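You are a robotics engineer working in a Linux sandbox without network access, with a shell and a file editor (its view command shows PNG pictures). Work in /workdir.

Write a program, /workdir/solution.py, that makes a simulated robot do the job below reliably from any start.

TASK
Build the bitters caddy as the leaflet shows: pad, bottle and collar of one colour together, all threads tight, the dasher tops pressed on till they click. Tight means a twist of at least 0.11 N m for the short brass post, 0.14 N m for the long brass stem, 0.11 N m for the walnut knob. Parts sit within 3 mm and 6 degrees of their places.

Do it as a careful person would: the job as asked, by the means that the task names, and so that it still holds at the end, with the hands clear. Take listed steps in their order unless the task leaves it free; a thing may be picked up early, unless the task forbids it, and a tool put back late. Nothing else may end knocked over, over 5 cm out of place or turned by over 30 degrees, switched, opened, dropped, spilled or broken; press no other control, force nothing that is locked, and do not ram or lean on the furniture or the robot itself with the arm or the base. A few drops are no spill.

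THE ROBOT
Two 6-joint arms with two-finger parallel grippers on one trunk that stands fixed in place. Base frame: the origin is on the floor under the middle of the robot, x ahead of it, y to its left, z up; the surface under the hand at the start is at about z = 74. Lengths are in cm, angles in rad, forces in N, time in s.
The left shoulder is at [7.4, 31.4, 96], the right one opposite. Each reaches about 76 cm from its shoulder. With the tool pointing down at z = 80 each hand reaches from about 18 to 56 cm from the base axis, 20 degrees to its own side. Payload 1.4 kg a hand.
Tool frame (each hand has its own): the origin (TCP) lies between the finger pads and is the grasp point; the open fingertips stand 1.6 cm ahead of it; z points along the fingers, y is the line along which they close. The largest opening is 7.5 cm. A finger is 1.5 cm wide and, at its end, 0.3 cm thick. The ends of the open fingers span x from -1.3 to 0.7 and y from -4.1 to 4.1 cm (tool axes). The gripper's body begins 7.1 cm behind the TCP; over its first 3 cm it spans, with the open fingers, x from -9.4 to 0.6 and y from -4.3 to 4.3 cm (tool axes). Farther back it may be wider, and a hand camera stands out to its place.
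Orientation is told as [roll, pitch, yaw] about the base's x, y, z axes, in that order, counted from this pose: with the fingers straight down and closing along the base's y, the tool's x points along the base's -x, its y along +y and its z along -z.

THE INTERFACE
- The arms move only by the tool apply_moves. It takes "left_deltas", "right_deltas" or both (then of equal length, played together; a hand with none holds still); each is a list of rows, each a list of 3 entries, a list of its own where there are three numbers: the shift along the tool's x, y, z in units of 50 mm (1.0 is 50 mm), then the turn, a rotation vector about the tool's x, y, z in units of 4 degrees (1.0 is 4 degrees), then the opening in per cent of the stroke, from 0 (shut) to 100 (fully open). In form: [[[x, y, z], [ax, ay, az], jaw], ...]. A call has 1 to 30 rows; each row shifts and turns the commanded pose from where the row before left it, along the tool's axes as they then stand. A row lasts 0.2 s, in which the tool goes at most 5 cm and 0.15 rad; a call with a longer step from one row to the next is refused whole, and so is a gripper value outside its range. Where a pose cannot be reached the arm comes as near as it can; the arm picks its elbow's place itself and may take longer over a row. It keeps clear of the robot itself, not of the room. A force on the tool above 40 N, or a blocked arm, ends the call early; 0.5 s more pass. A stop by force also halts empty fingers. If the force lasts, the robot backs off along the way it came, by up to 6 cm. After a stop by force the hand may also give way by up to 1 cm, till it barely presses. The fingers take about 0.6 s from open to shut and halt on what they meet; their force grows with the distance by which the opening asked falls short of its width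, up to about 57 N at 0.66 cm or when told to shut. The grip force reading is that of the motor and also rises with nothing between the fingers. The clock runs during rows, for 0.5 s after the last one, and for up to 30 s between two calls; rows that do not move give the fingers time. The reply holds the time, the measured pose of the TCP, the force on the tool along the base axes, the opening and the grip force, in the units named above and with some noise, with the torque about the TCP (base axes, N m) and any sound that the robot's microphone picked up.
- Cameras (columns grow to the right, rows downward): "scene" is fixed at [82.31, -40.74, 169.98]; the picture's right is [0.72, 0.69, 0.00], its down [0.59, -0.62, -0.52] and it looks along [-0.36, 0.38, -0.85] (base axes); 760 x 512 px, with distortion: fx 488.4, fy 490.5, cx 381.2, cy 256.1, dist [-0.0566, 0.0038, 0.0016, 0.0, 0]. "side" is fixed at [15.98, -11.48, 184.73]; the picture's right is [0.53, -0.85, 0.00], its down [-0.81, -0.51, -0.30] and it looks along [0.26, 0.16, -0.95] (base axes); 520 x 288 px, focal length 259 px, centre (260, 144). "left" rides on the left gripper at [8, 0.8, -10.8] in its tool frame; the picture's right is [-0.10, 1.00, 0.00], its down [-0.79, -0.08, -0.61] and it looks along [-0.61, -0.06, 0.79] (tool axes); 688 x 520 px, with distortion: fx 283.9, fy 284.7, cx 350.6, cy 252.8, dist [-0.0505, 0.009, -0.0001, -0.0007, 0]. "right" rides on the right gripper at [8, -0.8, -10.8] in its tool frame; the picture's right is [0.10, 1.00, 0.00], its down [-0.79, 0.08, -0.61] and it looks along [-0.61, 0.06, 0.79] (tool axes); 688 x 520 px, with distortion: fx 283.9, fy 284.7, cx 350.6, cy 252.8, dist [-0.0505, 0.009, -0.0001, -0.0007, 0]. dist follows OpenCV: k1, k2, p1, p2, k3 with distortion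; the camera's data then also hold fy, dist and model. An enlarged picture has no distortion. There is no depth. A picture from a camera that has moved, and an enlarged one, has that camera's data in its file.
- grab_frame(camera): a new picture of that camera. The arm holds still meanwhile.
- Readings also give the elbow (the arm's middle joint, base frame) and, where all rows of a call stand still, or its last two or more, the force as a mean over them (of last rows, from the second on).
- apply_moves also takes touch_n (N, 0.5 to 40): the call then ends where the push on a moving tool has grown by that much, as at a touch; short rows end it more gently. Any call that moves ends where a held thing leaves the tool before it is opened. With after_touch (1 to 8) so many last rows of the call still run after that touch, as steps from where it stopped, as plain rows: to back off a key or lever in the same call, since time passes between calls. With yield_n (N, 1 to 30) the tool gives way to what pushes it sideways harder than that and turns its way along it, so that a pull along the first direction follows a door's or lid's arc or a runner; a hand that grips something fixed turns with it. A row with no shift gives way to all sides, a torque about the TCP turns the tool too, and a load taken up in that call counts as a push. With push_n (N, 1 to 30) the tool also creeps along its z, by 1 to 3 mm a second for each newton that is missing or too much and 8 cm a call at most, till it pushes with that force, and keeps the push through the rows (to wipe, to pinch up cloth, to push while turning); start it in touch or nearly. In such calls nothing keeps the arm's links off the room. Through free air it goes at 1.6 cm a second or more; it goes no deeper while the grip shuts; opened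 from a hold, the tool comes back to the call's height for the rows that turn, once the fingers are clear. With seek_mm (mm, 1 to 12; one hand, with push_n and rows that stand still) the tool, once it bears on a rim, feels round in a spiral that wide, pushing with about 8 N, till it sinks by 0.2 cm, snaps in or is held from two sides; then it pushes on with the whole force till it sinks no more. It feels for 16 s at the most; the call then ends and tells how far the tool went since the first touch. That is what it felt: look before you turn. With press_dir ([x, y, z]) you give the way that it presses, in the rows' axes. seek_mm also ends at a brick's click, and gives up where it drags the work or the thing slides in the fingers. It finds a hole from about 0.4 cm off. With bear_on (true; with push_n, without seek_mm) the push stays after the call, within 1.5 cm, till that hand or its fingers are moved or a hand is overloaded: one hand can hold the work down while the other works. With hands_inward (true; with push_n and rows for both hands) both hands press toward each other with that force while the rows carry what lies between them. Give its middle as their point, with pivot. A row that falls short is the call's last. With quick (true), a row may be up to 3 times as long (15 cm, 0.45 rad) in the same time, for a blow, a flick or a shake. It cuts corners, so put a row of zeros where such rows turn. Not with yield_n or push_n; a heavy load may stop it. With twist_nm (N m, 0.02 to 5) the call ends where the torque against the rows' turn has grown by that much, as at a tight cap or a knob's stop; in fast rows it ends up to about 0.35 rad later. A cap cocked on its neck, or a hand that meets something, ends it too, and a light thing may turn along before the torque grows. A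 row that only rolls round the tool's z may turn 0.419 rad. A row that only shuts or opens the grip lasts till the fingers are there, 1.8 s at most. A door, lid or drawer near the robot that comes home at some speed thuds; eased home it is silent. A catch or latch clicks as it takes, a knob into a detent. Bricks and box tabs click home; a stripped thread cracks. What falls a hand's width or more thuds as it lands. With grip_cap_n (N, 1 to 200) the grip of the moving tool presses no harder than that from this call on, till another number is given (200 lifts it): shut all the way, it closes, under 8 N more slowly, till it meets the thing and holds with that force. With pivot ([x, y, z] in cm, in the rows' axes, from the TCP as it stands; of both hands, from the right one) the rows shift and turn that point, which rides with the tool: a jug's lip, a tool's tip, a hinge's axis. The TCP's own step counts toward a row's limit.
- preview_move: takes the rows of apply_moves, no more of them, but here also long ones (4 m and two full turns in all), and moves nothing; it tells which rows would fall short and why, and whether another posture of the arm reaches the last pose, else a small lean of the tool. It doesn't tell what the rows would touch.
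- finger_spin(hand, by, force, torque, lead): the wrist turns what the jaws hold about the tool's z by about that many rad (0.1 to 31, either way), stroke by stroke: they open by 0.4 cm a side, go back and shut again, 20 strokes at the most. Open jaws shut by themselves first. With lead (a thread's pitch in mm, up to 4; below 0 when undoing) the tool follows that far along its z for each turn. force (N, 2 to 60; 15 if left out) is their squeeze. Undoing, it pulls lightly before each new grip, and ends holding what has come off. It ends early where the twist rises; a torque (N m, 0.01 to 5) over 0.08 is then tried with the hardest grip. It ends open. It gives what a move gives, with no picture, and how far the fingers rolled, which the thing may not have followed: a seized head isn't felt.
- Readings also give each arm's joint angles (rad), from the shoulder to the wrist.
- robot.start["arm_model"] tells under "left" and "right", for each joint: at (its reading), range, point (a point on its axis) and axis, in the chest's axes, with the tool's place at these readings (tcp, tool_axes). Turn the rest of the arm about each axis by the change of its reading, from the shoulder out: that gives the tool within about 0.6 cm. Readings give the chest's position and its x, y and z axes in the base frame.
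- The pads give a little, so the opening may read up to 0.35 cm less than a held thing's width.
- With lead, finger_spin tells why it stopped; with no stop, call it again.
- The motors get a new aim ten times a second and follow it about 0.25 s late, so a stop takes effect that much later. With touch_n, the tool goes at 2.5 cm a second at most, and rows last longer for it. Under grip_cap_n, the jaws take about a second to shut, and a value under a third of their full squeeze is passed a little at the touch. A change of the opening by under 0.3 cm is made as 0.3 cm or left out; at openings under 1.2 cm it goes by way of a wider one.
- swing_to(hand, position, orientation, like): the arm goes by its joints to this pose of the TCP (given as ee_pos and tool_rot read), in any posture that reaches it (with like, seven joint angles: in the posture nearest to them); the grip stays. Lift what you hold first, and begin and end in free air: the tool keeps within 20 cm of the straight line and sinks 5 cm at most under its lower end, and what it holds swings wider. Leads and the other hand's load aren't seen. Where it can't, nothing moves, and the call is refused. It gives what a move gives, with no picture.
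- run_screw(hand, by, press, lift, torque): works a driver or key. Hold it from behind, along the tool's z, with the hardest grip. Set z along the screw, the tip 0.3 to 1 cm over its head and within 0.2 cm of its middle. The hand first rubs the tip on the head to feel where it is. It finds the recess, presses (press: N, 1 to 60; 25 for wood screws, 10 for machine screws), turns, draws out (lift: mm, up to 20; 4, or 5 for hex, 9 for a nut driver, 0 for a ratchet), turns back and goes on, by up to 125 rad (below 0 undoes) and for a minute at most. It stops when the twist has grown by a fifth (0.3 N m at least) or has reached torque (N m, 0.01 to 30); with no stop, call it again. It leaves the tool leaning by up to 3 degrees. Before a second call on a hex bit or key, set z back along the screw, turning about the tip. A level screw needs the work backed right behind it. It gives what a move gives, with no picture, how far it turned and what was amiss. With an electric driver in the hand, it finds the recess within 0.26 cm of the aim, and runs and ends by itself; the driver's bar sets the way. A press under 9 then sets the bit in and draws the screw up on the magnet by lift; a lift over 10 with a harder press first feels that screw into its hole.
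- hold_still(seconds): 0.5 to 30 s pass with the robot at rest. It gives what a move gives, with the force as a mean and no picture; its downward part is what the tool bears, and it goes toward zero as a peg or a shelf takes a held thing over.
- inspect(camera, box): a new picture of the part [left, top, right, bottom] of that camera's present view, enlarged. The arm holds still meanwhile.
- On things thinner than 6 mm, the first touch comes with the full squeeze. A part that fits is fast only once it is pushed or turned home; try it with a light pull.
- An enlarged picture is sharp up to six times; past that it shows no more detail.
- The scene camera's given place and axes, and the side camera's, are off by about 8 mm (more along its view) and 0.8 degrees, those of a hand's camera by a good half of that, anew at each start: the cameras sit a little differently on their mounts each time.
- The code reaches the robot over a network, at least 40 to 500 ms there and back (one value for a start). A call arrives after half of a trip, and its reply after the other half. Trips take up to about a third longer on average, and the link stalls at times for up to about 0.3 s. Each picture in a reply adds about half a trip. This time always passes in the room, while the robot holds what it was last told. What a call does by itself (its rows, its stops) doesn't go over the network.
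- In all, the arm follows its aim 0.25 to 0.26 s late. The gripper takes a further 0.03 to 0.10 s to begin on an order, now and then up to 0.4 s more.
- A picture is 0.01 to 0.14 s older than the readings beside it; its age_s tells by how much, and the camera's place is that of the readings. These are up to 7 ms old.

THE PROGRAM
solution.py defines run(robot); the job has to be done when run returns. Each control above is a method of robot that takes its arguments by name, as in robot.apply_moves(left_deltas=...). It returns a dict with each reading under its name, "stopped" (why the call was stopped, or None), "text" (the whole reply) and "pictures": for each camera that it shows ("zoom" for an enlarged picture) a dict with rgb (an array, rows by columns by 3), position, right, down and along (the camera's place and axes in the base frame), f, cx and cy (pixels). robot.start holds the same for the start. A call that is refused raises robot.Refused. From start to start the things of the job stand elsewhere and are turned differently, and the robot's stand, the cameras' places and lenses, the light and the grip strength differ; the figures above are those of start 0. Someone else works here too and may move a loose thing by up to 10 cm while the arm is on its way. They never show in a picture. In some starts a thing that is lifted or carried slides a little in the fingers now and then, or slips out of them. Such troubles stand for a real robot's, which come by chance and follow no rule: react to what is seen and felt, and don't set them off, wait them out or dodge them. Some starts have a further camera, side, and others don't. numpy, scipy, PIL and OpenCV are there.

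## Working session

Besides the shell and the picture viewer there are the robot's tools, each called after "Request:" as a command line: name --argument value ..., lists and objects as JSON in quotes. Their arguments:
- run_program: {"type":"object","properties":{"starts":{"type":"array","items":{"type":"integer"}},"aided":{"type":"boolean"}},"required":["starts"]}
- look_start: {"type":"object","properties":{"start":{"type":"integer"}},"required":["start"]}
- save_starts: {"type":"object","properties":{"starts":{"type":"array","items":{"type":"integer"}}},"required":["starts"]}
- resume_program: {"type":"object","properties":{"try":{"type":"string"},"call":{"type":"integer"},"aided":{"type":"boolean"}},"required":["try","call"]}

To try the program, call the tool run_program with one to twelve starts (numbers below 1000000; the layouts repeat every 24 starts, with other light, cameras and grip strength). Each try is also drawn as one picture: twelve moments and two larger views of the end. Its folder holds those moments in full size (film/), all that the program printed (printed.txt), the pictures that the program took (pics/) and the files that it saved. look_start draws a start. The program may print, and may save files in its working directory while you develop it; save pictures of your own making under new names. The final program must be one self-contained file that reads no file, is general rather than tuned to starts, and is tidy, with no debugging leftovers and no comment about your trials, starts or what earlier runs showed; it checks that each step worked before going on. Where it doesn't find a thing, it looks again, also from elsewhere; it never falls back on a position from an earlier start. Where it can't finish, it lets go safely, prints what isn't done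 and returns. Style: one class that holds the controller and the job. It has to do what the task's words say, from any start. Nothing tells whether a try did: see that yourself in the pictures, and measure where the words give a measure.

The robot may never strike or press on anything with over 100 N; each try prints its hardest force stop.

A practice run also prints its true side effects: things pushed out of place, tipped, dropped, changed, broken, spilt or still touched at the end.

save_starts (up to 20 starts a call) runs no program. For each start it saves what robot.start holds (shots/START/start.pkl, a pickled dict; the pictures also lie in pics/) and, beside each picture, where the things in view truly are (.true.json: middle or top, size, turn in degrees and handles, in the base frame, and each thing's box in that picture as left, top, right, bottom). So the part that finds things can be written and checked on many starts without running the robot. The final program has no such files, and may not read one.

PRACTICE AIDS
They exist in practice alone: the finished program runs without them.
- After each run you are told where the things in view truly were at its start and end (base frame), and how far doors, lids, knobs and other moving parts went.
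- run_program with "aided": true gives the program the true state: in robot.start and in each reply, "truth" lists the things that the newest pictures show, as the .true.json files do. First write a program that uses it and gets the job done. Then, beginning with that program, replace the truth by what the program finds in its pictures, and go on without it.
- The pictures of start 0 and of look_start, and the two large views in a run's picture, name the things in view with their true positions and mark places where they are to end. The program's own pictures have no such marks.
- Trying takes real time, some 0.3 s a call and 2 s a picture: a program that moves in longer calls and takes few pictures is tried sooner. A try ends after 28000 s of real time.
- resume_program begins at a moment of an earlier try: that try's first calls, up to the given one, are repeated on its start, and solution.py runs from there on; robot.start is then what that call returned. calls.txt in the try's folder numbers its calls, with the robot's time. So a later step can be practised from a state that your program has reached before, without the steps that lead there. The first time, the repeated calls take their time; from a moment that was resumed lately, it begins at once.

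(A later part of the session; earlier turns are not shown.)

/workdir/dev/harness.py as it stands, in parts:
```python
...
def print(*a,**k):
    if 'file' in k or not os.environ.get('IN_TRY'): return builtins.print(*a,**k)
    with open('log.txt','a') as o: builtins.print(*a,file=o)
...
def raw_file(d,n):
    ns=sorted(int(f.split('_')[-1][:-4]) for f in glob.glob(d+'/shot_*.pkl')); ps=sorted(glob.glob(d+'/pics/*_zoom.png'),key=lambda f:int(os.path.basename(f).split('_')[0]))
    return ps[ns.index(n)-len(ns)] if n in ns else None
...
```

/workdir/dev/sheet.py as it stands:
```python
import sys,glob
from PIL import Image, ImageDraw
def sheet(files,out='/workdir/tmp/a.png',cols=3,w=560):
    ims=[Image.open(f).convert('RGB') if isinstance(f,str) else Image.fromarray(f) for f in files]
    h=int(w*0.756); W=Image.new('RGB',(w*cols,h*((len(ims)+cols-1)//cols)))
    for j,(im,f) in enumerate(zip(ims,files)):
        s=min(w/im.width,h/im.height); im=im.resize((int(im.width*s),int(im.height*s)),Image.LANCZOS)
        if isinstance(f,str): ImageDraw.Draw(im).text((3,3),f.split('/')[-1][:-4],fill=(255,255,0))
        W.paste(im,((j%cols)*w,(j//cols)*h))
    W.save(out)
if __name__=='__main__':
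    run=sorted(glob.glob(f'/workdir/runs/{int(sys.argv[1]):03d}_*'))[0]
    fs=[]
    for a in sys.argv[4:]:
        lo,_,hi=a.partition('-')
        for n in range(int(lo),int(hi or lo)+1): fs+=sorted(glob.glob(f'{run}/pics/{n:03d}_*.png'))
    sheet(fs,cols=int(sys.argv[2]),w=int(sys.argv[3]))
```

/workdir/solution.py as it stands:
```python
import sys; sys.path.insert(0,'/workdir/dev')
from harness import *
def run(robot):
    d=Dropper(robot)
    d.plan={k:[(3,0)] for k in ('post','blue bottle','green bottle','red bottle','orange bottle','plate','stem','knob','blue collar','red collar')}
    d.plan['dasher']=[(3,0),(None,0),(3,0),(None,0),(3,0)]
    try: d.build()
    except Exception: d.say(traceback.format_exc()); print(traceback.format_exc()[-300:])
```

Request:
run_program --starts '[100,102,113,123,131,140]'

```text
start 100: the program ran to its end; ended at 3659 s after 1610 calls; force stops 1, the hardest at 40 N; side effects: none; picture: runs/037_start100/film.png
truly, at the start (base frame, cm): marble caddy base middle [51.1, 9.6, 75.4], turned -35.0 degrees; walnut gallery plate middle [59.2, -22.7, 75.4], turned -87.0 degrees; orange bitters bottle middle [61.3, 43.3, 79.9], turned -90.0 degrees; orange neck collar middle [52.8, 49.5, 75.0], turned -90.0 degrees; red bitters bottle middle [61.3, 55.7, 79.9], turned -90.0 degrees; red neck collar middle [52.8, 37.1, 75.0], turned -90.0 degrees; green bitters bottle middle [61.3, 37.1, 79.9], turned -90.0 degrees; green neck collar middle [52.8, 55.7, 75.0], turned -90.0 degrees; blue bitters bottle middle [61.3, 49.5, 79.9], turned -90.0 degrees; blue neck collar middle [54.3, 42.0, 75.0], turned 1.0 degrees; short brass post middle [58.4, -34.7, 77.6], turned -87.0 degrees; long brass stem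 middle [63.9, -34.4, 78.4], turned -87.0 degrees; walnut knob middle [48.0, -35.9, 75.8], turned -87.0 degrees; steel dasher top middle [45.3, 49.5, 76.0], turned -90.0 degrees; steel dasher top middle [45.3, 40.2, 76.0], turned -90.0 degrees; steel dasher top middle [34.4, -26.9, 75.5], turned 122.0 degrees
truly, at the end (base frame, cm): marble caddy base middle [32.6, 0.8, 75.4], turned -44.0 degrees; walnut gallery plate middle [59.2, -22.7, 75.4], turned -87.0 degrees; orange bitters bottle middle [61.3, 43.3, 79.9], turned -90.0 degrees; orange neck collar middle [53.6, 44.7, 75.0], turned -94.0 degrees; red bitters bottle middle [53.6, 48.2, 76.5], turned 101.0 degrees; red neck collar middle [52.8, 37.1, 75.0], turned -90.0 degrees; green bitters bottle middle [38.4, 1.0, 80.6], turned -135.0 degrees; green neck collar middle [52.0, 56.9, 75.0], turned -107.0 degrees; blue bitters bottle middle [32.4, 6.7, 80.6], turned -148.0 degrees; blue neck collar middle [54.4, 41.6, 75.0], turned -1.0 degrees; short brass post middle [32.6, 0.8, 79.1], turned -177.0 degrees; long brass stem middle [63.9, -34.4, 78.4], turned -87.0 degrees; walnut knob middle [48.0, -35.9, 75.8], turned -87.0 degrees; steel dasher top middle [45.3, 49.5, 76.0], turned -90.0 degrees; steel dasher top middle [45.3, 40.2, 76.0], turned -90.0 degrees; steel dasher top middle [34.4, -26.9, 75.5], turned 122.0 degrees
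Giving up: too many setbacks
Not done: red bottle, orange bottle, plate, brass stem, blue collar, green collar, red collar, orange collar, dasher, dasher, dasher, dasher, knob

start 102: the program ran to its end; ended at 4600 s after 2168 calls; force stops 0; side effects: none; picture: runs/037_start102/film.png
truly, at the start (base frame, cm): marble caddy base middle [50.7, 13.5, 75.4], turned -80.0 degrees; walnut gallery plate middle [58.3, -26.1, 75.4], turned -90.0 degrees; orange bitters bottle middle [61.3, 38.3, 79.9], turned -90.0 degrees; orange neck collar middle [51.1, 44.2, 75.0], turned -91.0 degrees; red bitters bottle middle [61.3, 50.7, 79.9], turned -90.0 degrees; red neck collar middle [48.0, 31.4, 75.0], turned 52.0 degrees; green bitters bottle middle [61.3, 32.1, 79.9], turned -90.0 degrees; green neck collar middle [52.8, 50.7, 75.0], turned -90.0 degrees; blue bitters bottle middle [57.9, 45.0, 79.9], turned -79.0 degrees; blue neck collar middle [46.3, 39.6, 75.0], turned 174.0 degrees; short brass post middle [53.9, -38.0, 75.4], turned 62.0 degrees; long brass stem middle [62.3, -38.1, 78.4], turned -90.0 degrees; walnut knob middle [46.3, -38.6, 75.8], turned -90.0 degrees; steel dasher top middle [45.3, 44.5, 76.0], turned -90.0 degrees; steel dasher top middle [46.9, 49.1, 76.0], turned 155.0 degrees; steel dasher top middle [35.5, -21.6, 75.5], turned 117.0 degrees
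truly, at the end (base frame, cm): marble caddy base middle [32.8, 0.0, 75.4], turned -45.0 degrees; walnut gallery plate middle [32.8, 0.0, 80.5], turned -45.0 degrees; orange bitters bottle middle [27.0, 0.1, 80.6], turned -135.0 degrees; orange neck collar middle [51.1, 44.2, 75.0], turned -91.0 degrees; red bitters bottle middle [32.8, -5.7, 80.6], turned -164.0 degrees; red neck collar middle [48.0, 31.4, 75.0], turned 52.0 degrees; green bitters bottle middle [38.6, 0.1, 80.6], turned -133.0 degrees; green neck collar middle [52.8, 50.7, 75.0], turned -90.0 degrees; blue bitters bottle middle [91.1, 10.5, 76.0], turned -2.0 degrees; blue neck collar middle [32.7, 6.2, 75.7], turned 145.0 degrees; short brass post middle [32.8, 0.0, 79.1], turned 61.0 degrees; long brass stem middle [32.8, 0.0, 85.3], turned 8.0 degrees; walnut knob middle [46.3, -38.6, 75.8], turned -90.0 degrees; steel dasher top middle [45.3, 44.5, 76.0], turned -90.0 degrees; steel dasher top middle [46.9, 49.1, 76.0], turned 155.0 degrees; steel dasher top middle [35.5, -21.6, 75.5], turned 117.0 degrees
Giving up: too many setbacks
Not done: blue collar, green collar, red collar, orange collar, dasher, dasher, dasher, dasher, knob

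start 113: the program ran to its end; ended at 276 s after 121 calls; force stops 0; side effects: none; picture: runs/037_start113/film.png
truly, at the start (base frame, cm): marble caddy base middle [45.9, 16.6, 75.4], turned -168.0 degrees; walnut gallery plate middle [58.1, -14.8, 75.4], turned -91.0 degrees; orange bitters bottle middle [61.4, 48.1, 79.9], turned -89.0 degrees; orange neck collar middle [50.3, 55.2, 75.0], turned -34.0 degrees; red bitters bottle middle [61.3, 60.5, 79.9], turned -89.0 degrees; red neck collar middle [53.0, 41.9, 75.0], turned -89.0 degrees; green bitters bottle middle [61.5, 41.9, 79.9], turned -89.0 degrees; green neck collar middle [52.8, 60.4, 75.0], turned -89.0 degrees; blue bitters bottle middle [61.4, 54.3, 79.9], turned -89.0 degrees; blue neck collar middle [52.9, 48.1, 75.0], turned -89.0 degrees; short brass post middle [58.0, -27.6, 75.4], turned 119.0 degrees; long brass stem middle [61.9, -26.8, 78.4], turned -91.0 degrees; walnut knob middle [45.9, -27.1, 75.8], turned -91.0 degrees; steel dasher top middle [45.4, 54.2, 76.0], turned -89.0 degrees; steel dasher top middle [45.5, 44.9, 76.0], turned -89.0 degrees; steel dasher top middle [43.4, -10.3, 76.0], turned 63.0 degrees
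truly, at the end (base frame, cm): marble caddy base middle [31.7, 1.4, 75.4], turned -140.0 degrees; walnut gallery plate middle [58.1, -14.8, 75.4], turned -91.0 degrees; orange bitters bottle middle [61.4, 48.1, 79.9], turned -89.0 degrees; orange neck collar middle [50.3, 55.2, 75.0], turned -34.0 degrees; red bitters bottle middle [61.3, 60.5, 79.9], turned -89.0 degrees; red neck collar middle [53.0, 41.9, 75.0], turned -89.0 degrees; green bitters bottle middle [61.5, 41.9, 79.9], turned -89.0 degrees; green neck collar middle [52.8, 60.4, 75.0], turned -89.0 degrees; blue bitters bottle middle [61.4, 54.3, 79.9], turned -89.0 degrees; blue neck collar middle [52.9, 48.1, 75.0], turned -89.0 degrees; short brass post middle [58.9, -26.6, 75.5], turned 25.0 degrees; long brass stem middle [61.9, -26.8, 78.4], turned -91.0 degrees; walnut knob middle [45.9, -27.1, 75.8], turned -91.0 degrees; steel dasher top middle [45.4, 54.2, 76.0], turned -89.0 degrees; steel dasher top middle [45.5, 44.9, 76.0], turned -89.0 degrees; steel dasher top middle [43.4, -10.3, 76.0], turned 63.0 degrees
Giving up: too many setbacks
Not done: brass post, blue bottle, green bottle, red bottle, orange bottle, plate, brass stem, blue collar, green collar, red collar, orange collar, dasher, dasher, dasher, dasher, knob

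start 123: the program ran to its end; ended at 1367 s after 659 calls; force stops 0; side effects: none; picture: runs/037_start123/film.png
truly, at the start (base frame, cm): marble caddy base middle [52.1, 3.4, 75.4], turned 119.0 degrees; walnut gallery plate middle [58.6, -30.4, 75.4], turned -90.0 degrees; orange bitters bottle middle [61.3, 33.3, 79.9], turned -90.0 degrees; orange neck collar middle [52.8, 39.5, 75.0], turned -90.0 degrees; red bitters bottle middle [61.3, 45.7, 79.9], turned -90.0 degrees; red neck collar middle [55.8, 25.8, 75.0], turned -118.0 degrees; green bitters bottle middle [61.3, 27.1, 79.9], turned -90.0 degrees; green neck collar middle [52.8, 45.7, 75.0], turned -90.0 degrees; blue bitters bottle middle [61.3, 39.5, 79.9], turned -90.0 degrees; blue neck collar middle [50.7, 32.3, 75.0], turned -166.0 degrees; short brass post middle [52.8, -42.3, 75.4], turned 56.0 degrees; long brass stem middle [62.6, -42.4, 78.4], turned -90.0 degrees; walnut knob middle [46.6, -42.9, 75.8], turned -90.0 degrees; steel dasher top middle [46.3, 44.8, 76.0], turned -50.0 degrees; steel dasher top middle [45.3, 30.2, 76.0], turned -90.0 degrees; steel dasher top middle [45.8, -24.2, 76.0], turned -116.0 degrees
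truly, at the end (base frame, cm): marble caddy base middle [31.3, 0.0, 75.4], turned 136.0 degrees; walnut gallery plate middle [58.6, -30.4, 75.4], turned -90.0 degrees; orange bitters bottle middle [61.3, 33.3, 79.9], turned -90.0 degrees; orange neck collar middle [53.0, 38.5, 75.0], turned -94.0 degrees; red bitters bottle middle [53.1, 43.0, 76.5], turned -79.0 degrees; red neck collar middle [55.8, 25.8, 75.0], turned -118.0 degrees; green bitters bottle middle [25.5, 0.0, 80.6], turned -152.0 degrees; green neck collar middle [50.6, 46.9, 75.0], turned -82.0 degrees; blue bitters bottle middle [31.5, -5.7, 80.6], turned -157.0 degrees; blue neck collar middle [50.7, 32.3, 75.0], turned -166.0 degrees; short brass post middle [31.3, 0.0, 79.1], turned 21.0 degrees; long brass stem middle [62.6, -42.4, 78.4], turned -90.0 degrees; walnut knob middle [46.6, -42.9, 75.8], turned -90.0 degrees; steel dasher top middle [46.3, 44.8, 76.0], turned -50.0 degrees; steel dasher top middle [45.3, 30.2, 76.0], turned -90.0 degrees; steel dasher top middle [45.8, -24.2, 76.0], turned -116.0 degrees
Giving up: too many setbacks
Not done: red bottle, orange bottle, plate, brass stem, blue collar, green collar, red collar, orange collar, dasher, dasher, dasher, dasher, knob

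start 131: the program ran to its end; ended at 2616 s after 1236 calls; force stops 0; side effects: none; picture: runs/037_start131/film.png
truly, at the start (base frame, cm): marble caddy base middle [43.9, 11.5, 75.4], turned -28.0 degrees; walnut gallery plate middle [58.3, -26.1, 75.4], turned -90.0 degrees; orange bitters bottle middle [61.3, 38.3, 79.9], turned -90.0 degrees; orange neck collar middle [47.9, 41.9, 75.0], turned 14.0 degrees; red bitters bottle middle [61.3, 50.7, 79.9], turned -90.0 degrees; red neck collar middle [50.4, 31.8, 75.0], turned -57.0 degrees; green bitters bottle middle [61.3, 32.1, 79.9], turned -90.0 degrees; green neck collar middle [52.8, 50.7, 75.0], turned -90.0 degrees; blue bitters bottle middle [61.3, 44.5, 79.9], turned -90.0 degrees; blue neck collar middle [52.8, 38.3, 75.0], turned -90.0 degrees; short brass post middle [56.8, -38.1, 77.6], turned -90.0 degrees; long brass stem middle [62.3, -38.1, 78.4], turned -90.0 degrees; walnut knob middle [46.3, -38.6, 75.8], turned -90.0 degrees; steel dasher top middle [43.9, 49.7, 76.0], turned 113.0 degrees; steel dasher top middle [45.3, 35.2, 76.0], turned -90.0 degrees; steel dasher top middle [44.3, -24.2, 76.0], turned 101.0 degrees
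truly, at the end (base frame, cm): marble caddy base middle [32.3, 0.7, 75.4], turned -42.0 degrees; walnut gallery plate middle [58.3, -26.1, 75.4], turned -90.0 degrees; orange bitters bottle middle [61.3, 38.3, 79.9], turned -90.0 degrees; orange neck collar middle [47.2, 40.5, 75.0], turned 9.0 degrees; red bitters bottle middle [51.6, 40.5, 76.5], turned -87.0 degrees; red neck collar middle [50.4, 31.8, 75.0], turned -57.0 degrees; green bitters bottle middle [38.1, 1.0, 80.6], turned -133.0 degrees; green neck collar middle [50.9, 52.2, 75.0], turned -90.0 degrees; blue bitters bottle middle [32.0, 6.6, 80.6], turned -149.0 degrees; blue neck collar middle [52.9, 36.5, 75.0], turned -93.0 degrees; short brass post middle [32.3, 0.7, 79.1], turned -30.0 degrees; long brass stem middle [62.3, -38.1, 78.4], turned -90.0 degrees; walnut knob middle [46.3, -38.6, 75.8], turned -90.0 degrees; steel dasher top middle [43.9, 49.7, 76.0], turned 113.0 degrees; steel dasher top middle [45.3, 35.2, 76.0], turned -90.0 degrees; steel dasher top middle [44.3, -24.2, 76.0], turned 101.0 degrees
Giving up: too many setbacks
Not done: red bottle, orange bottle, plate, brass stem, blue collar, green collar, red collar, orange collar, dasher, dasher, dasher, dasher, knob

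start 140: the program ran to its end; ended at 2192 s after 1111 calls; force stops 0; side effects: none; picture: runs/037_start140/film.png
truly, at the start (base frame, cm): marble caddy base middle [54.1, 1.4, 75.4], turned -34.0 degrees; walnut gallery plate middle [58.9, -29.4, 75.4], turned -94.0 degrees; orange bitters bottle middle [61.3, 33.3, 79.9], turned -90.0 degrees; orange neck collar middle [52.8, 39.5, 75.0], turned -90.0 degrees; red bitters bottle middle [61.3, 45.7, 79.9], turned -90.0 degrees; red neck collar middle [50.9, 25.8, 75.0], turned -95.0 degrees; green bitters bottle middle [61.3, 27.1, 79.9], turned -90.0 degrees; green neck collar middle [52.8, 45.7, 75.0], turned -90.0 degrees; blue bitters bottle middle [61.3, 39.5, 79.9], turned -90.0 degrees; blue neck collar middle [49.5, 30.9, 75.0], turned 93.0 degrees; short brass post middle [48.9, -24.9, 75.4], turned 118.0 degrees; long brass stem middle [61.1, -42.8, 78.4], turned -93.0 degrees; walnut knob middle [45.1, -42.6, 75.8], turned -93.0 degrees; steel dasher top middle [29.8, 44.6, 75.5], turned -174.0 degrees; steel dasher top middle [45.3, 30.2, 76.0], turned -90.0 degrees; steel dasher top middle [35.1, -26.4, 75.5], turned 57.0 degrees
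truly, at the end (base frame, cm): marble caddy base middle [32.6, -0.3, 75.4], turned -43.0 degrees; walnut gallery plate middle [58.9, -29.4, 75.4], turned -94.0 degrees; orange bitters bottle middle [61.3, 33.3, 79.9], turned -90.0 degrees; orange neck collar middle [53.0, 36.2, 75.0], turned -102.0 degrees; red bitters bottle middle [52.8, 40.4, 76.5], turned 93.0 degrees; red neck collar middle [50.9, 25.8, 75.0], turned -95.0 degrees; green bitters bottle middle [38.4, 0.1, 80.6], turned -133.0 degrees; green neck collar middle [51.0, 47.0, 75.0], turned -97.0 degrees; blue bitters bottle middle [32.4, 5.6, 80.6], turned -136.0 degrees; blue neck collar middle [49.5, 30.9, 75.0], turned 93.0 degrees; short brass post middle [32.6, -0.3, 79.1], turned 169.0 degrees; long brass stem middle [61.1, -42.8, 78.4], turned -93.0 degrees; walnut knob middle [45.1, -42.6, 75.8], turned -93.0 degrees; steel dasher top middle [29.8, 44.6, 75.5], turned -174.0 degrees; steel dasher top middle [45.3, 30.2, 76.0], turned -90.0 degrees; steel dasher top middle [35.1, -26.4, 75.5], turned 57.0 degrees
Giving up: too many setbacks
Not done: red bottle, orange bottle, plate, brass stem, blue collar, green collar, red collar, orange collar, dasher, dasher, dasher, dasher, knob
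```

```bash
cd /workdir; cp tmp/final_v1.py solution.py; for s in 100 113 123 131 140; do echo "== $s"; grep -v "None$" runs/037_start$s/log.txt | awk '/TEST DROP (red bottle|brass post)/{n++} {if(('$s'==113&&n>=1)||n>=2)print}' | grep "SETBACK\|recognise\|STOPPED\|set down\|heard" | cut -c1-150 | head -32; done
```

```text
== 100
[496] SETBACK TEST DROP red bottle 3 0
[624] SETBACK the red bottle isn't to be found
[723]   recognise red bottle [  64.1   48.5   76.3 -126.6    1.3  126.7]
[727] SETBACK the red bottle isn't where it was
[853] SETBACK the red bottle isn't to be found
[979] SETBACK the red bottle isn't to be found
[1105] SETBACK the red bottle isn't to be found
[1231] SETBACK the red bottle isn't to be found
[1357] SETBACK the red bottle isn't to be found
[1483] SETBACK the red bottle isn't to be found
[1609] SETBACK the red bottle isn't to be found
== 113
[104] SETBACK TEST DROP brass post 3 0
[111]   recognise brass post [ 60.8 -29.6  74.7 -88.2  55.1  87.9]
[112] SETBACK the hand can't get at the brass post
[113] SETBACK the hand can't get at the brass post
[114] SETBACK the hand can't get at the brass post
[116] SETBACK the hand can't get at the brass post
[117] SETBACK the hand can't get at the brass post
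[118] SETBACK the hand can't get at the brass post
[119] SETBACK the hand can't get at the brass post
[120] SETBACK the hand can't get at the brass post
[121] SETBACK the hand can't get at the brass post
== 123
[414] SETBACK TEST DROP red bottle 3 0
[481]   recognise red bottle [46.8 25.7 76.2  0.2 90.  -0.2]
[485] SETBACK the red bottle isn't where it was
[536]   recognise red bottle [ 54.4  43.4  76.5 -10.4  89.5  10.4]
[552] SETBACK the fingers missed the red bottle
[566] SETBACK the fingers missed the red bottle
[581] SETBACK the fingers missed the red bottle
[595] SETBACK the fingers missed the red bottle
[609] SETBACK the fingers missed the red bottle
[627] SETBACK the fingers missed the red bottle
[641] SETBACK the fingers missed the red bottle
[655] SETBACK the fingers missed the red bottle
== 131
[407] SETBACK TEST DROP red bottle 3 0
[535] SETBACK the red bottle isn't to be found
[661] SETBACK the red bottle isn't to be found
[749] STOPPED stopped in row 5 (left hand): the arm was blocked; the commanded pose is now the measured one
[749] SETBACK stopped in row 5 (left hand): the arm was blocked; the commanded pose is now the measured one
[839] STOPPED stopped in row 5 (left hand): the arm was blocked; the commanded pose is now the measured one
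[839] SETBACK stopped in row 5 (left hand): the arm was blocked; the commanded pose is now the measured one
[928] STOPPED stopped in row 5 (left hand): the arm was blocked; the commanded pose is now the measured one
[928] SETBACK stopped in row 5 (left hand): the arm was blocked; the commanded pose is now the measured one
[1003]   recognise red bottle [42.5 26.7 76.3  4.  89.9 -4. ]
[1008] SETBACK the red bottle isn't where it was
[1098]   recognise red bottle [ 55.3  32.2  76.3 -65.7  71.6  65.6]
[1102] SETBACK the red bottle isn't where it was
[1147]   recognise red bottle [39.9 39.  76.3 -0.2 89.5  0.2]
[1151] SETBACK the red bottle isn't where it was
[1229]   recognise red bottle [40.1 27.  76.3  4.  90.  -4. ]
[1234] SETBACK the red bottle isn't where it was
== 140
[432] SETBACK TEST DROP red bottle 3 0
[560] SETBACK the red bottle isn't to be found
[686] SETBACK the red bottle isn't to be found
[751]   recognise red bottle [ 42.2  33.5  76.2 -24.   87.7  23.9]
[755] SETBACK the red bottle isn't where it was
[851]   recognise red bottle [49.1 41.  73.8 -0.2 -0.3  1.1]
[855] SETBACK the red bottle isn't where it was
[950]   recognise red bottle [  63.4   41.3   76.2  124.1    6.8 -124. ]
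[962] SETBACK something is in the hand's way
[963] STOPPED stopped in row 4 (left hand): the held thing left the tool; the commanded pose is now the measured one
[963] SETBACK stopped in row 4 (left hand): the held thing left the tool; the commanded pose is now the measured one
[973] SETBACK the red bottle isn't where it was
[1038]   recognise red bottle [ 50.8  33.4  76.5 -95.3  47.8  95.4]
[1042] SETBACK the red bottle isn't where it was
[1105]   recognise red bottle [ 40.6  34.4  76.4 -27.6  86.7  27.7]
[1109] SETBACK the red bottle isn't where it was
```

```bash
cd /workdir; grep -v "None$" runs/037_start102/log.txt | awk '/install blue bottle/{n=1} /install green bottle/{n=0} n' | cut -c1-150 | head -70
```

```text
[286] install blue bottle
[289]   hold [57.4 45.2 84.8] tilt 26 q [-0.29  0.87  1.12  0.68  1.56 -0.01]
[292]     saw blue bottle True 1.0 [-0.06 -0.26  0.23  0.23 -0.14 -2.13]
[292]     saw red bottle True 1.03 [-0.09 -0.29  0.29  0.15 -0.09  0.19]
[292]     saw orange bottle True 1.12 [-0.05 -0.28  0.22 -0.16 -0.5   0.76]
[292]     saw green collar True 0.81 [ 0.02 -0.3   0.39 -0.36  0.51 -0.17]
[292]   hold [57.3 44.9 85.1] tilt 26 q [-0.29  0.86  1.14  0.67  1.55 -0.04]
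[296]     saw blue bottle True 0.98 [ 0.03 -0.02  0.04  0.07 -0.08 -1.14]
[304] SETBACK TEST DROP blue bottle 3 0
[304] ===== before regain t=690 cpu=51
[306] install blue bottle
[309]   recognise blue bottle [57.4 45.1 74.3  0.7 -0.1  0.6]
[310]   hold [57.  44.8 84.9] tilt 26 q [-0.28  0.85  1.16  0.66  1.57 -0.01]
[313]     saw blue bottle True 1.01 [-0.09  0.02  0.2  -0.04 -0.12 -2.28]
[313]     saw red bottle True 1.02 [-0.03  0.06  0.04 -0.07  0.02  0.34]
[313]     saw orange bottle True 1.12 [-0.02  0.07  0.07 -0.07 -0.23 -0.31]
[313]     saw green collar False 0.73 [0. 0. 0. 0. 0. 0.]
[313]   hold [56.9 44.8 85.1] tilt 26 q [-0.29  0.84  1.17  0.66  1.55 -0.05]
[316]     saw blue bottle True 1.0 [-0.02 -0.07  0.03  0.02 -0.19 -2.03]
[326]     held 1.2 [-0.02 -0.04  0.08  0.03 -0.62 -0.01] grasp [   4.2   -0.     9.8   20.3 -153.5   -4.4]
[326]     caddy True 0.87 [ 0.06  0.05 -0.13 -0.01 -0.12  0.19]
[329]     caddy True 0.88 [-0.01 -0.01  0.02  0.01 -0.06 -0.03]
[332] PROBE near bottle left heading -2 fk [-1.6  0.2 11.3]
[334] PROBE wiggle0 bottle left heading -2 fk [-0.4 -0.9  2. ]
[336] PROBE down bottle left heading -2 fk [-0.4 -0.4 -0.3]
[340]     caddy True 0.86 [ 0.1   0.09 -0.03 -0.    0.07  0.13]
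[340]     saw blue bottle True 1.15 [ 0.   -0.   -0.04 -0.06 -0.58 -0.05]
[340]   confirm [  0.01  -0.03  -0.05   0.15  -0.61 -15.06]
[340] ===== blue bottle done t=764 cpu=52
```

```bash
cd /workdir; grep -v "None$" runs/037_start102/log.txt | awk '/blue bottle done/{n=1} n' | grep -v "PROBE\|stroke\|before regain\|  hold \|saw .* True" | cut -c1-150 | head -90
```

```text
[340] ===== blue bottle done t=764 cpu=52
[340] install green bottle
[359] SETBACK TEST DROP green bottle 3 0
[361] install green bottle
[364]   recognise green bottle [60.7 32.1 74.2  0.5 -0.1  0.1]
[384]     held 1.14 [-0.04 -0.11 -0.04  0.32 -0.09 -0.15] grasp [   4.1   -0.1    9.8   -0.2 -154.6   -0.6]
[384]     caddy True 0.69 [-0.05 -0.22 -0.   -0.41 -0.31  0.15]
[387]     caddy True 0.64 [-0.05 -0.02 -0.    0.04  0.01  0.07]
[399]     caddy True 0.79 [-0.03 -0.01  0.06  0.29  0.15 -0.35]
[399]   confirm [-0.08 -0.02 -0.03 -0.03  0.17 -0.03]
[399] ===== green bottle done t=885 cpu=55
[399] install red bottle
[418] SETBACK TEST DROP red bottle 3 0
[420] install red bottle
[423]   recognise red bottle [60.7 50.7 74.1  0.8  0.4  1.5]
[442]     held 1.2 [ 0.01 -0.06  0.02  0.17  0.04 -0.12] grasp [   5.8   -0.     8.8   18.7 -142.7   -6.2]
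[442]     caddy True 0.69 [-0.02  0.05  0.04 -0.29  0.16  0.2 ]
[445]     caddy True 0.63 [-0.01 -0.01 -0.    0.22  0.16  0.3 ]
[459]     caddy True 0.61 [ 0.06  0.04 -0.02 -0.29 -0.12 -0.29]
[459]   confirm [ -0.15   0.08  -0.05   0.13   1.06 -30.  ]
[459] ===== red bottle done t=1017 cpu=57
[459] install orange bottle
[476] SETBACK TEST DROP orange bottle 3 0
[478] install orange bottle
[481]   recognise orange bottle [  59.4   38.1   76.   121.    11.6 -122.1]
[494]     held 0.67 [-0.31 -0.05 -0.04  0.02 -0.44  0.  ] grasp [-10.1  -0.1   1.2 126.    0.3 128.4]
[499]   set down [-0.16 -0.1   0.04 -0.22  0.14  0.12] [0.05, -0.03, -0.02]
[517]     held 0.91 [-0.09  0.07 -0.02 -0.39 -0.21 -0.44] grasp [ -7.2   0.1   7.6 163.7  -0.3  73.4]
[523]   set down [ 0.04 -0.15  0.03  0.05 -0.14 -0.21] [0.06, 0.06, -0.03]
[543]     held 0.98 [-0.01 -0.06  0.08  0.19 -0.11  0.01] grasp [   0.    -0.1   10.8 -173.6   46.7   -0.1]
[543]     caddy True 0.59 [-0.09  0.28  0.02  0.65 -0.08 -0.35]
[546]     caddy True 0.61 [-0.01 -0.02  0.04  0.05  0.01 -0.05]
[559]     caddy True 0.58 [ 0.07  0.03 -0.01 -0.05 -0.01  0.02]
[559]   confirm [  -0.16    0.1     0.03   -0.33    0.07 -165.24]
[559] ===== orange bottle done t=1240 cpu=69
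[559] install plate
[576] SETBACK TEST DROP plate 3 0
[578] install plate
[581]   recognise plate [ 57.6 -26.3  74.3  -0.4   0.1   0.5]
[597]     held 1.06 [ 0.03  0.01  0.01 -0.04 -0.07 -0.01] grasp [   0.4    0.     2.3    0.5 -161.3   -0.1]
[597]     caddy True 0.64 [ 0.08 -0.13 -0.14 -0.13 -0.09 -0.13]
[602]     caddy True 0.56 [-0.08 -0.01  0.06 -0.09  0.04  0.16]
[613]     caddy True 0.5 [-0.03  0.09 -0.    0.09 -0.14  0.25]
[613]   confirm [ 0.02 -0.09  0.07 -0.04 -0.07 90.2 ]
[613] ===== plate done t=1353 cpu=73
[613] install brass stem
[630] SETBACK TEST DROP brass stem 3 0
[632] install brass stem
[635]   recognise brass stem [ 52.5 -38.1  75.1 -26.   87.5  25.9]
[649]     held 1.09 [ 0.02 -0.02 -0.32 -0.1   1.62 -0.35] grasp [  5.5  -0.   -0.7  -0.5 -73.4  -0.2]
[653]   set down [ 0.07 -0.38  0.02 -0.08  0.09 -0.28] [-0.05, 0.08, -0.01]
[671]     held 0.83 [ 0.02 -0.03 -0.08  0.32 -0.19  0.36] grasp [  -4.    -0.1    4.8 -163.7   -0.5  -73.4]
[676]   set down [ 0.42 -0.09  0.97 -0.55 -1.7  -0.13] [-0.02, -0.03, 0.0]
[684]     saw brass stem False 0.44 [0. 0. 0. 0. 0. 0.]
[684] SETBACK the brass stem isn't where it was
[685] install brass stem
[687]   recognise brass stem [ 18.1 -33.2  74.7 -23.6  87.9  23.5]
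[703]     held 1.12 [ 0.02  0.01 -0.14  0.01  0.61 -0.05] grasp [   5.4   -0.     2.6   13.3 -103.8  -10.6]
[708]   set down [ 0.17 -0.2   0.08 -0.09 -0.19 -0.19] [-0.04, 0.08, -0.07]
[726]     held 0.85 [-0.01 -0.02 -0.07  0.2  -0.22  0.21] grasp [  -4.1   -0.     4.8 -164.    -0.2  -73.6]
[732]   set down [ 0.12  0.14  0.22 -0.2  -0.4  -0.  ] [-0.03, 0.07, -0.05]
[752]     held 0.83 [-0.04  0.01  0.1   0.1   0.31 -0.  ] grasp [   0.     0.     6.8 -178.4  -23.3    0.5]
[752]     caddy True 0.49 [ 0.09 -0.17  0.01 -0.37  0.16 -0.43]
[755]     caddy True 0.51 [-0.01 -0.04  0.04  0.06 -0.05 -0.17]
[772]     caddy True 0.44 [ 0.06  0.09 -0.06  0.42 -0.1   0.12]
[861]     caddy True 0.44 [-0.1  -0.04 -0.03 -0.15  0.22 -0.12]
[861]   confirm [ 0.04 -0.04 -0.11 -0.52  0.62  0.21]
[861] ===== brass stem done t=1936 cpu=98
[861] install blue collar
[879] SETBACK TEST DROP blue collar 3 0
[881] install blue collar
[884]   recognise blue collar [46.1 39.7 74.  -0.1  0.2  0.2]
[900]     held 1.03 [-0.02 -0.04 -0.    0.11 -0.18  0.  ] grasp [ -0.   -0.    2.  -23.6 178.4   0.2]
[900]     caddy True 0.5 [-0.16  0.29 -0.05  0.77  0.37 -0.27]
[900]     saw blue bottle False 0.31 [0. 0. 0. 0. 0. 0.]
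[903]     caddy True 0.54 [-0.06 -0.01  0.02  0.08  0.12 -0.14]
[903]     saw blue bottle False 0.4 [0. 0. 0. 0. 0. 0.]
[913]     caddy True 0.49 [ 0.07  0.03  0.04 -0.13 -0.31  0.06]
[913]     saw blue collar False 0.29 [0. 0. 0. 0. 0. 0.]
[916]     caddy True 0.44 [ 0.09 -0.15 -0.05 -0.38 -0.14 -0.31]
[916]     saw blue collar False 0.27 [0. 0. 0. 0. 0. 0.]
[918]     caddy True 0.45 [ 0.19 -0.08 -0.09 -0.15  0.21  1.03]
[918]     saw blue collar False 0.2 [0. 0. 0. 0. 0. 0.]
[920]     caddy True 0.46 [-0.01  0.05 -0.12 -0.06 -0.57 -0.14]
[920]     saw blue collar False 0.09 [0. 0. 0. 0. 0. 0.]
[920] SETBACK the blue collar isn't in its place
[920] install blue collar
[1075] SETBACK the blue collar isn't to be found
[1075] install blue collar
[1231] SETBACK the blue collar isn't to be found
```

View /workdir/runs/037_start102/film.png

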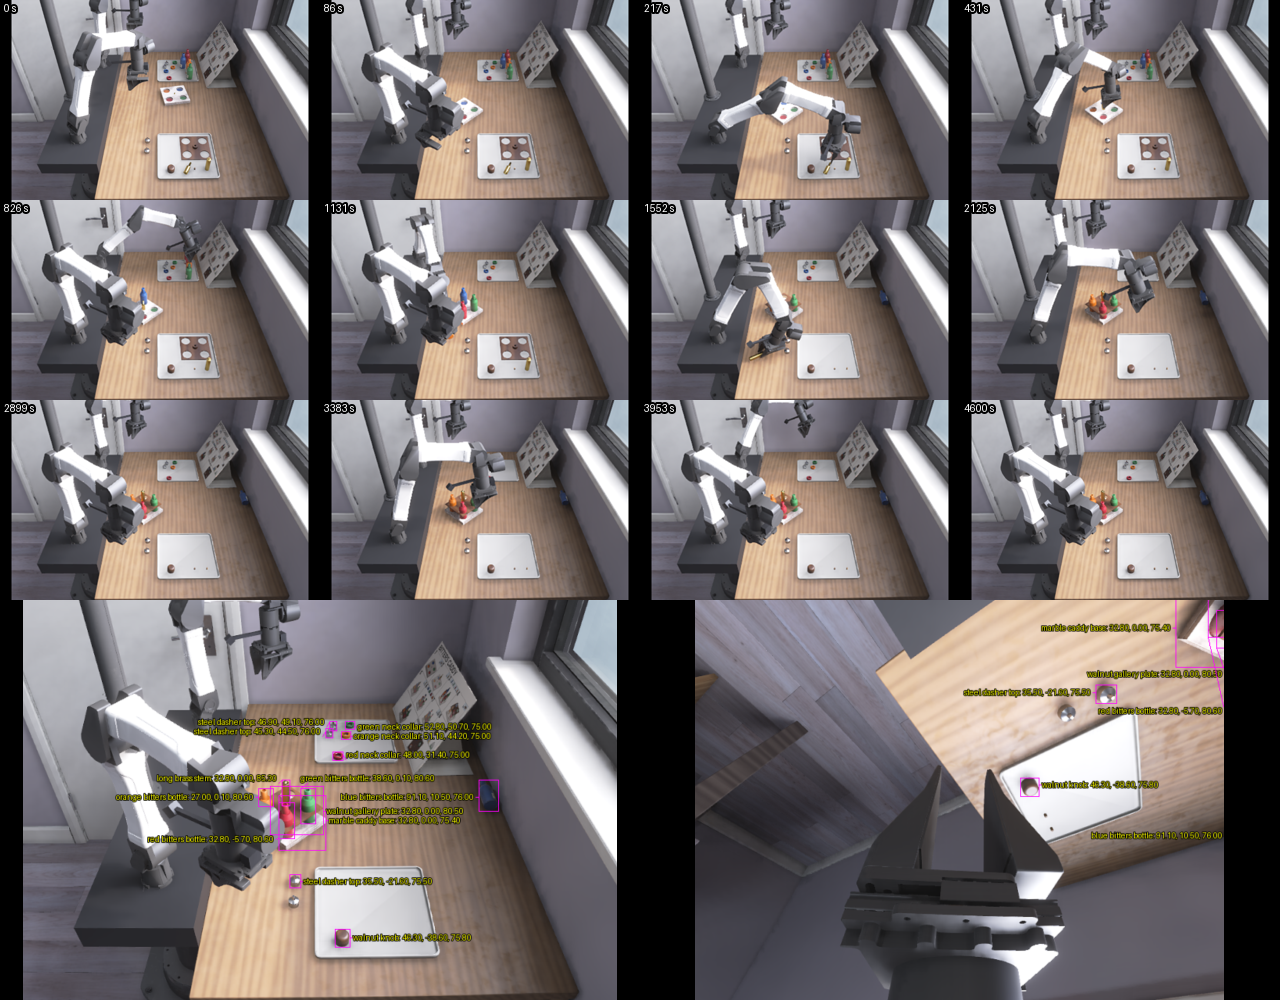

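```bash
cd /workdir/dev; python3 - <<'E'
import sys,glob,os
from sheet import sheet
from harness import raw_file
fs=[]
for s,ns in ((100,[499,501,727]),(123,[417,485,540]),(131,[410,412,1102]),(140,[435,755,954]),(113,[111])if 0 else (113,[107,109,111]),(102,[481,485,488])):
    run=f'/workdir/runs/037_start{s}'
    have=sorted(int(f.split('_')[-1][:-4]) for f in glob.glob(run+'/shot_*.pkl'))
    for n in ns:
        n=min(have,key=lambda m:abs(m-n)); f=f'{run}/fit_{n:04d}.jpg'
        fs.append(f if os.path.exists(f) else raw_file(run,n)); print(s,n,end='; ')
sheet(fs,cols=6,w=330)
E
cp ../tmp/a.png ../tmp/b.png; python3 - <<'E'
import sys,glob,os,json
from sheet import sheet
out=[]
for s in (164,165,167,168):
    d=f'/workdir/runs/035_start{s}'
    ins=[l.split() for l in open(d+'/calls.txt') if 'inspect' in l]
    fs=sorted(glob.glob(d+'/pics/*zoom.png'),key=lambda f:int(os.path.basename(f).split('_')[0]))
    for k,(f,i) in enumerate(zip(fs,ins)):
        j=json.load(open(f[:-3]+'json'))
        if float(i[1])>190 and j['position'][2]>105 and j['f']<650 and int(i[0])-int(ins[k-1][0])>6: print(s,i[:2],round(j['f']),j['position']); out+=[fs[k-1],f]
sheet(out[:24],cols=6,w=330)
E
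```

```text
100 501; 100 501; 100 727; 123 419; 123 485; 123 540; 131 412; 131 412; 131 1102; 140 437; 140 755; 140 954; 113 109; 113 109; 113 111; 102 481; 102 485; 102 488; 164 ['920', '2232.6'] 641 [38.24, -3.94, 106.39]
165 ['126', '287.6'] 468 [24.36, 20.41, 109.39]
165 ['912', '2161.8'] 623 [39.77, -3.69, 106.16]
167 ['104', '215.9'] 564 [33.34, -38.81, 106.37]
168 ['815', '1862.2'] 627 [41.26, -3.85, 105.34]
168 ['835', '1909.6'] 617 [41.01, -4.53, 106.08]
```

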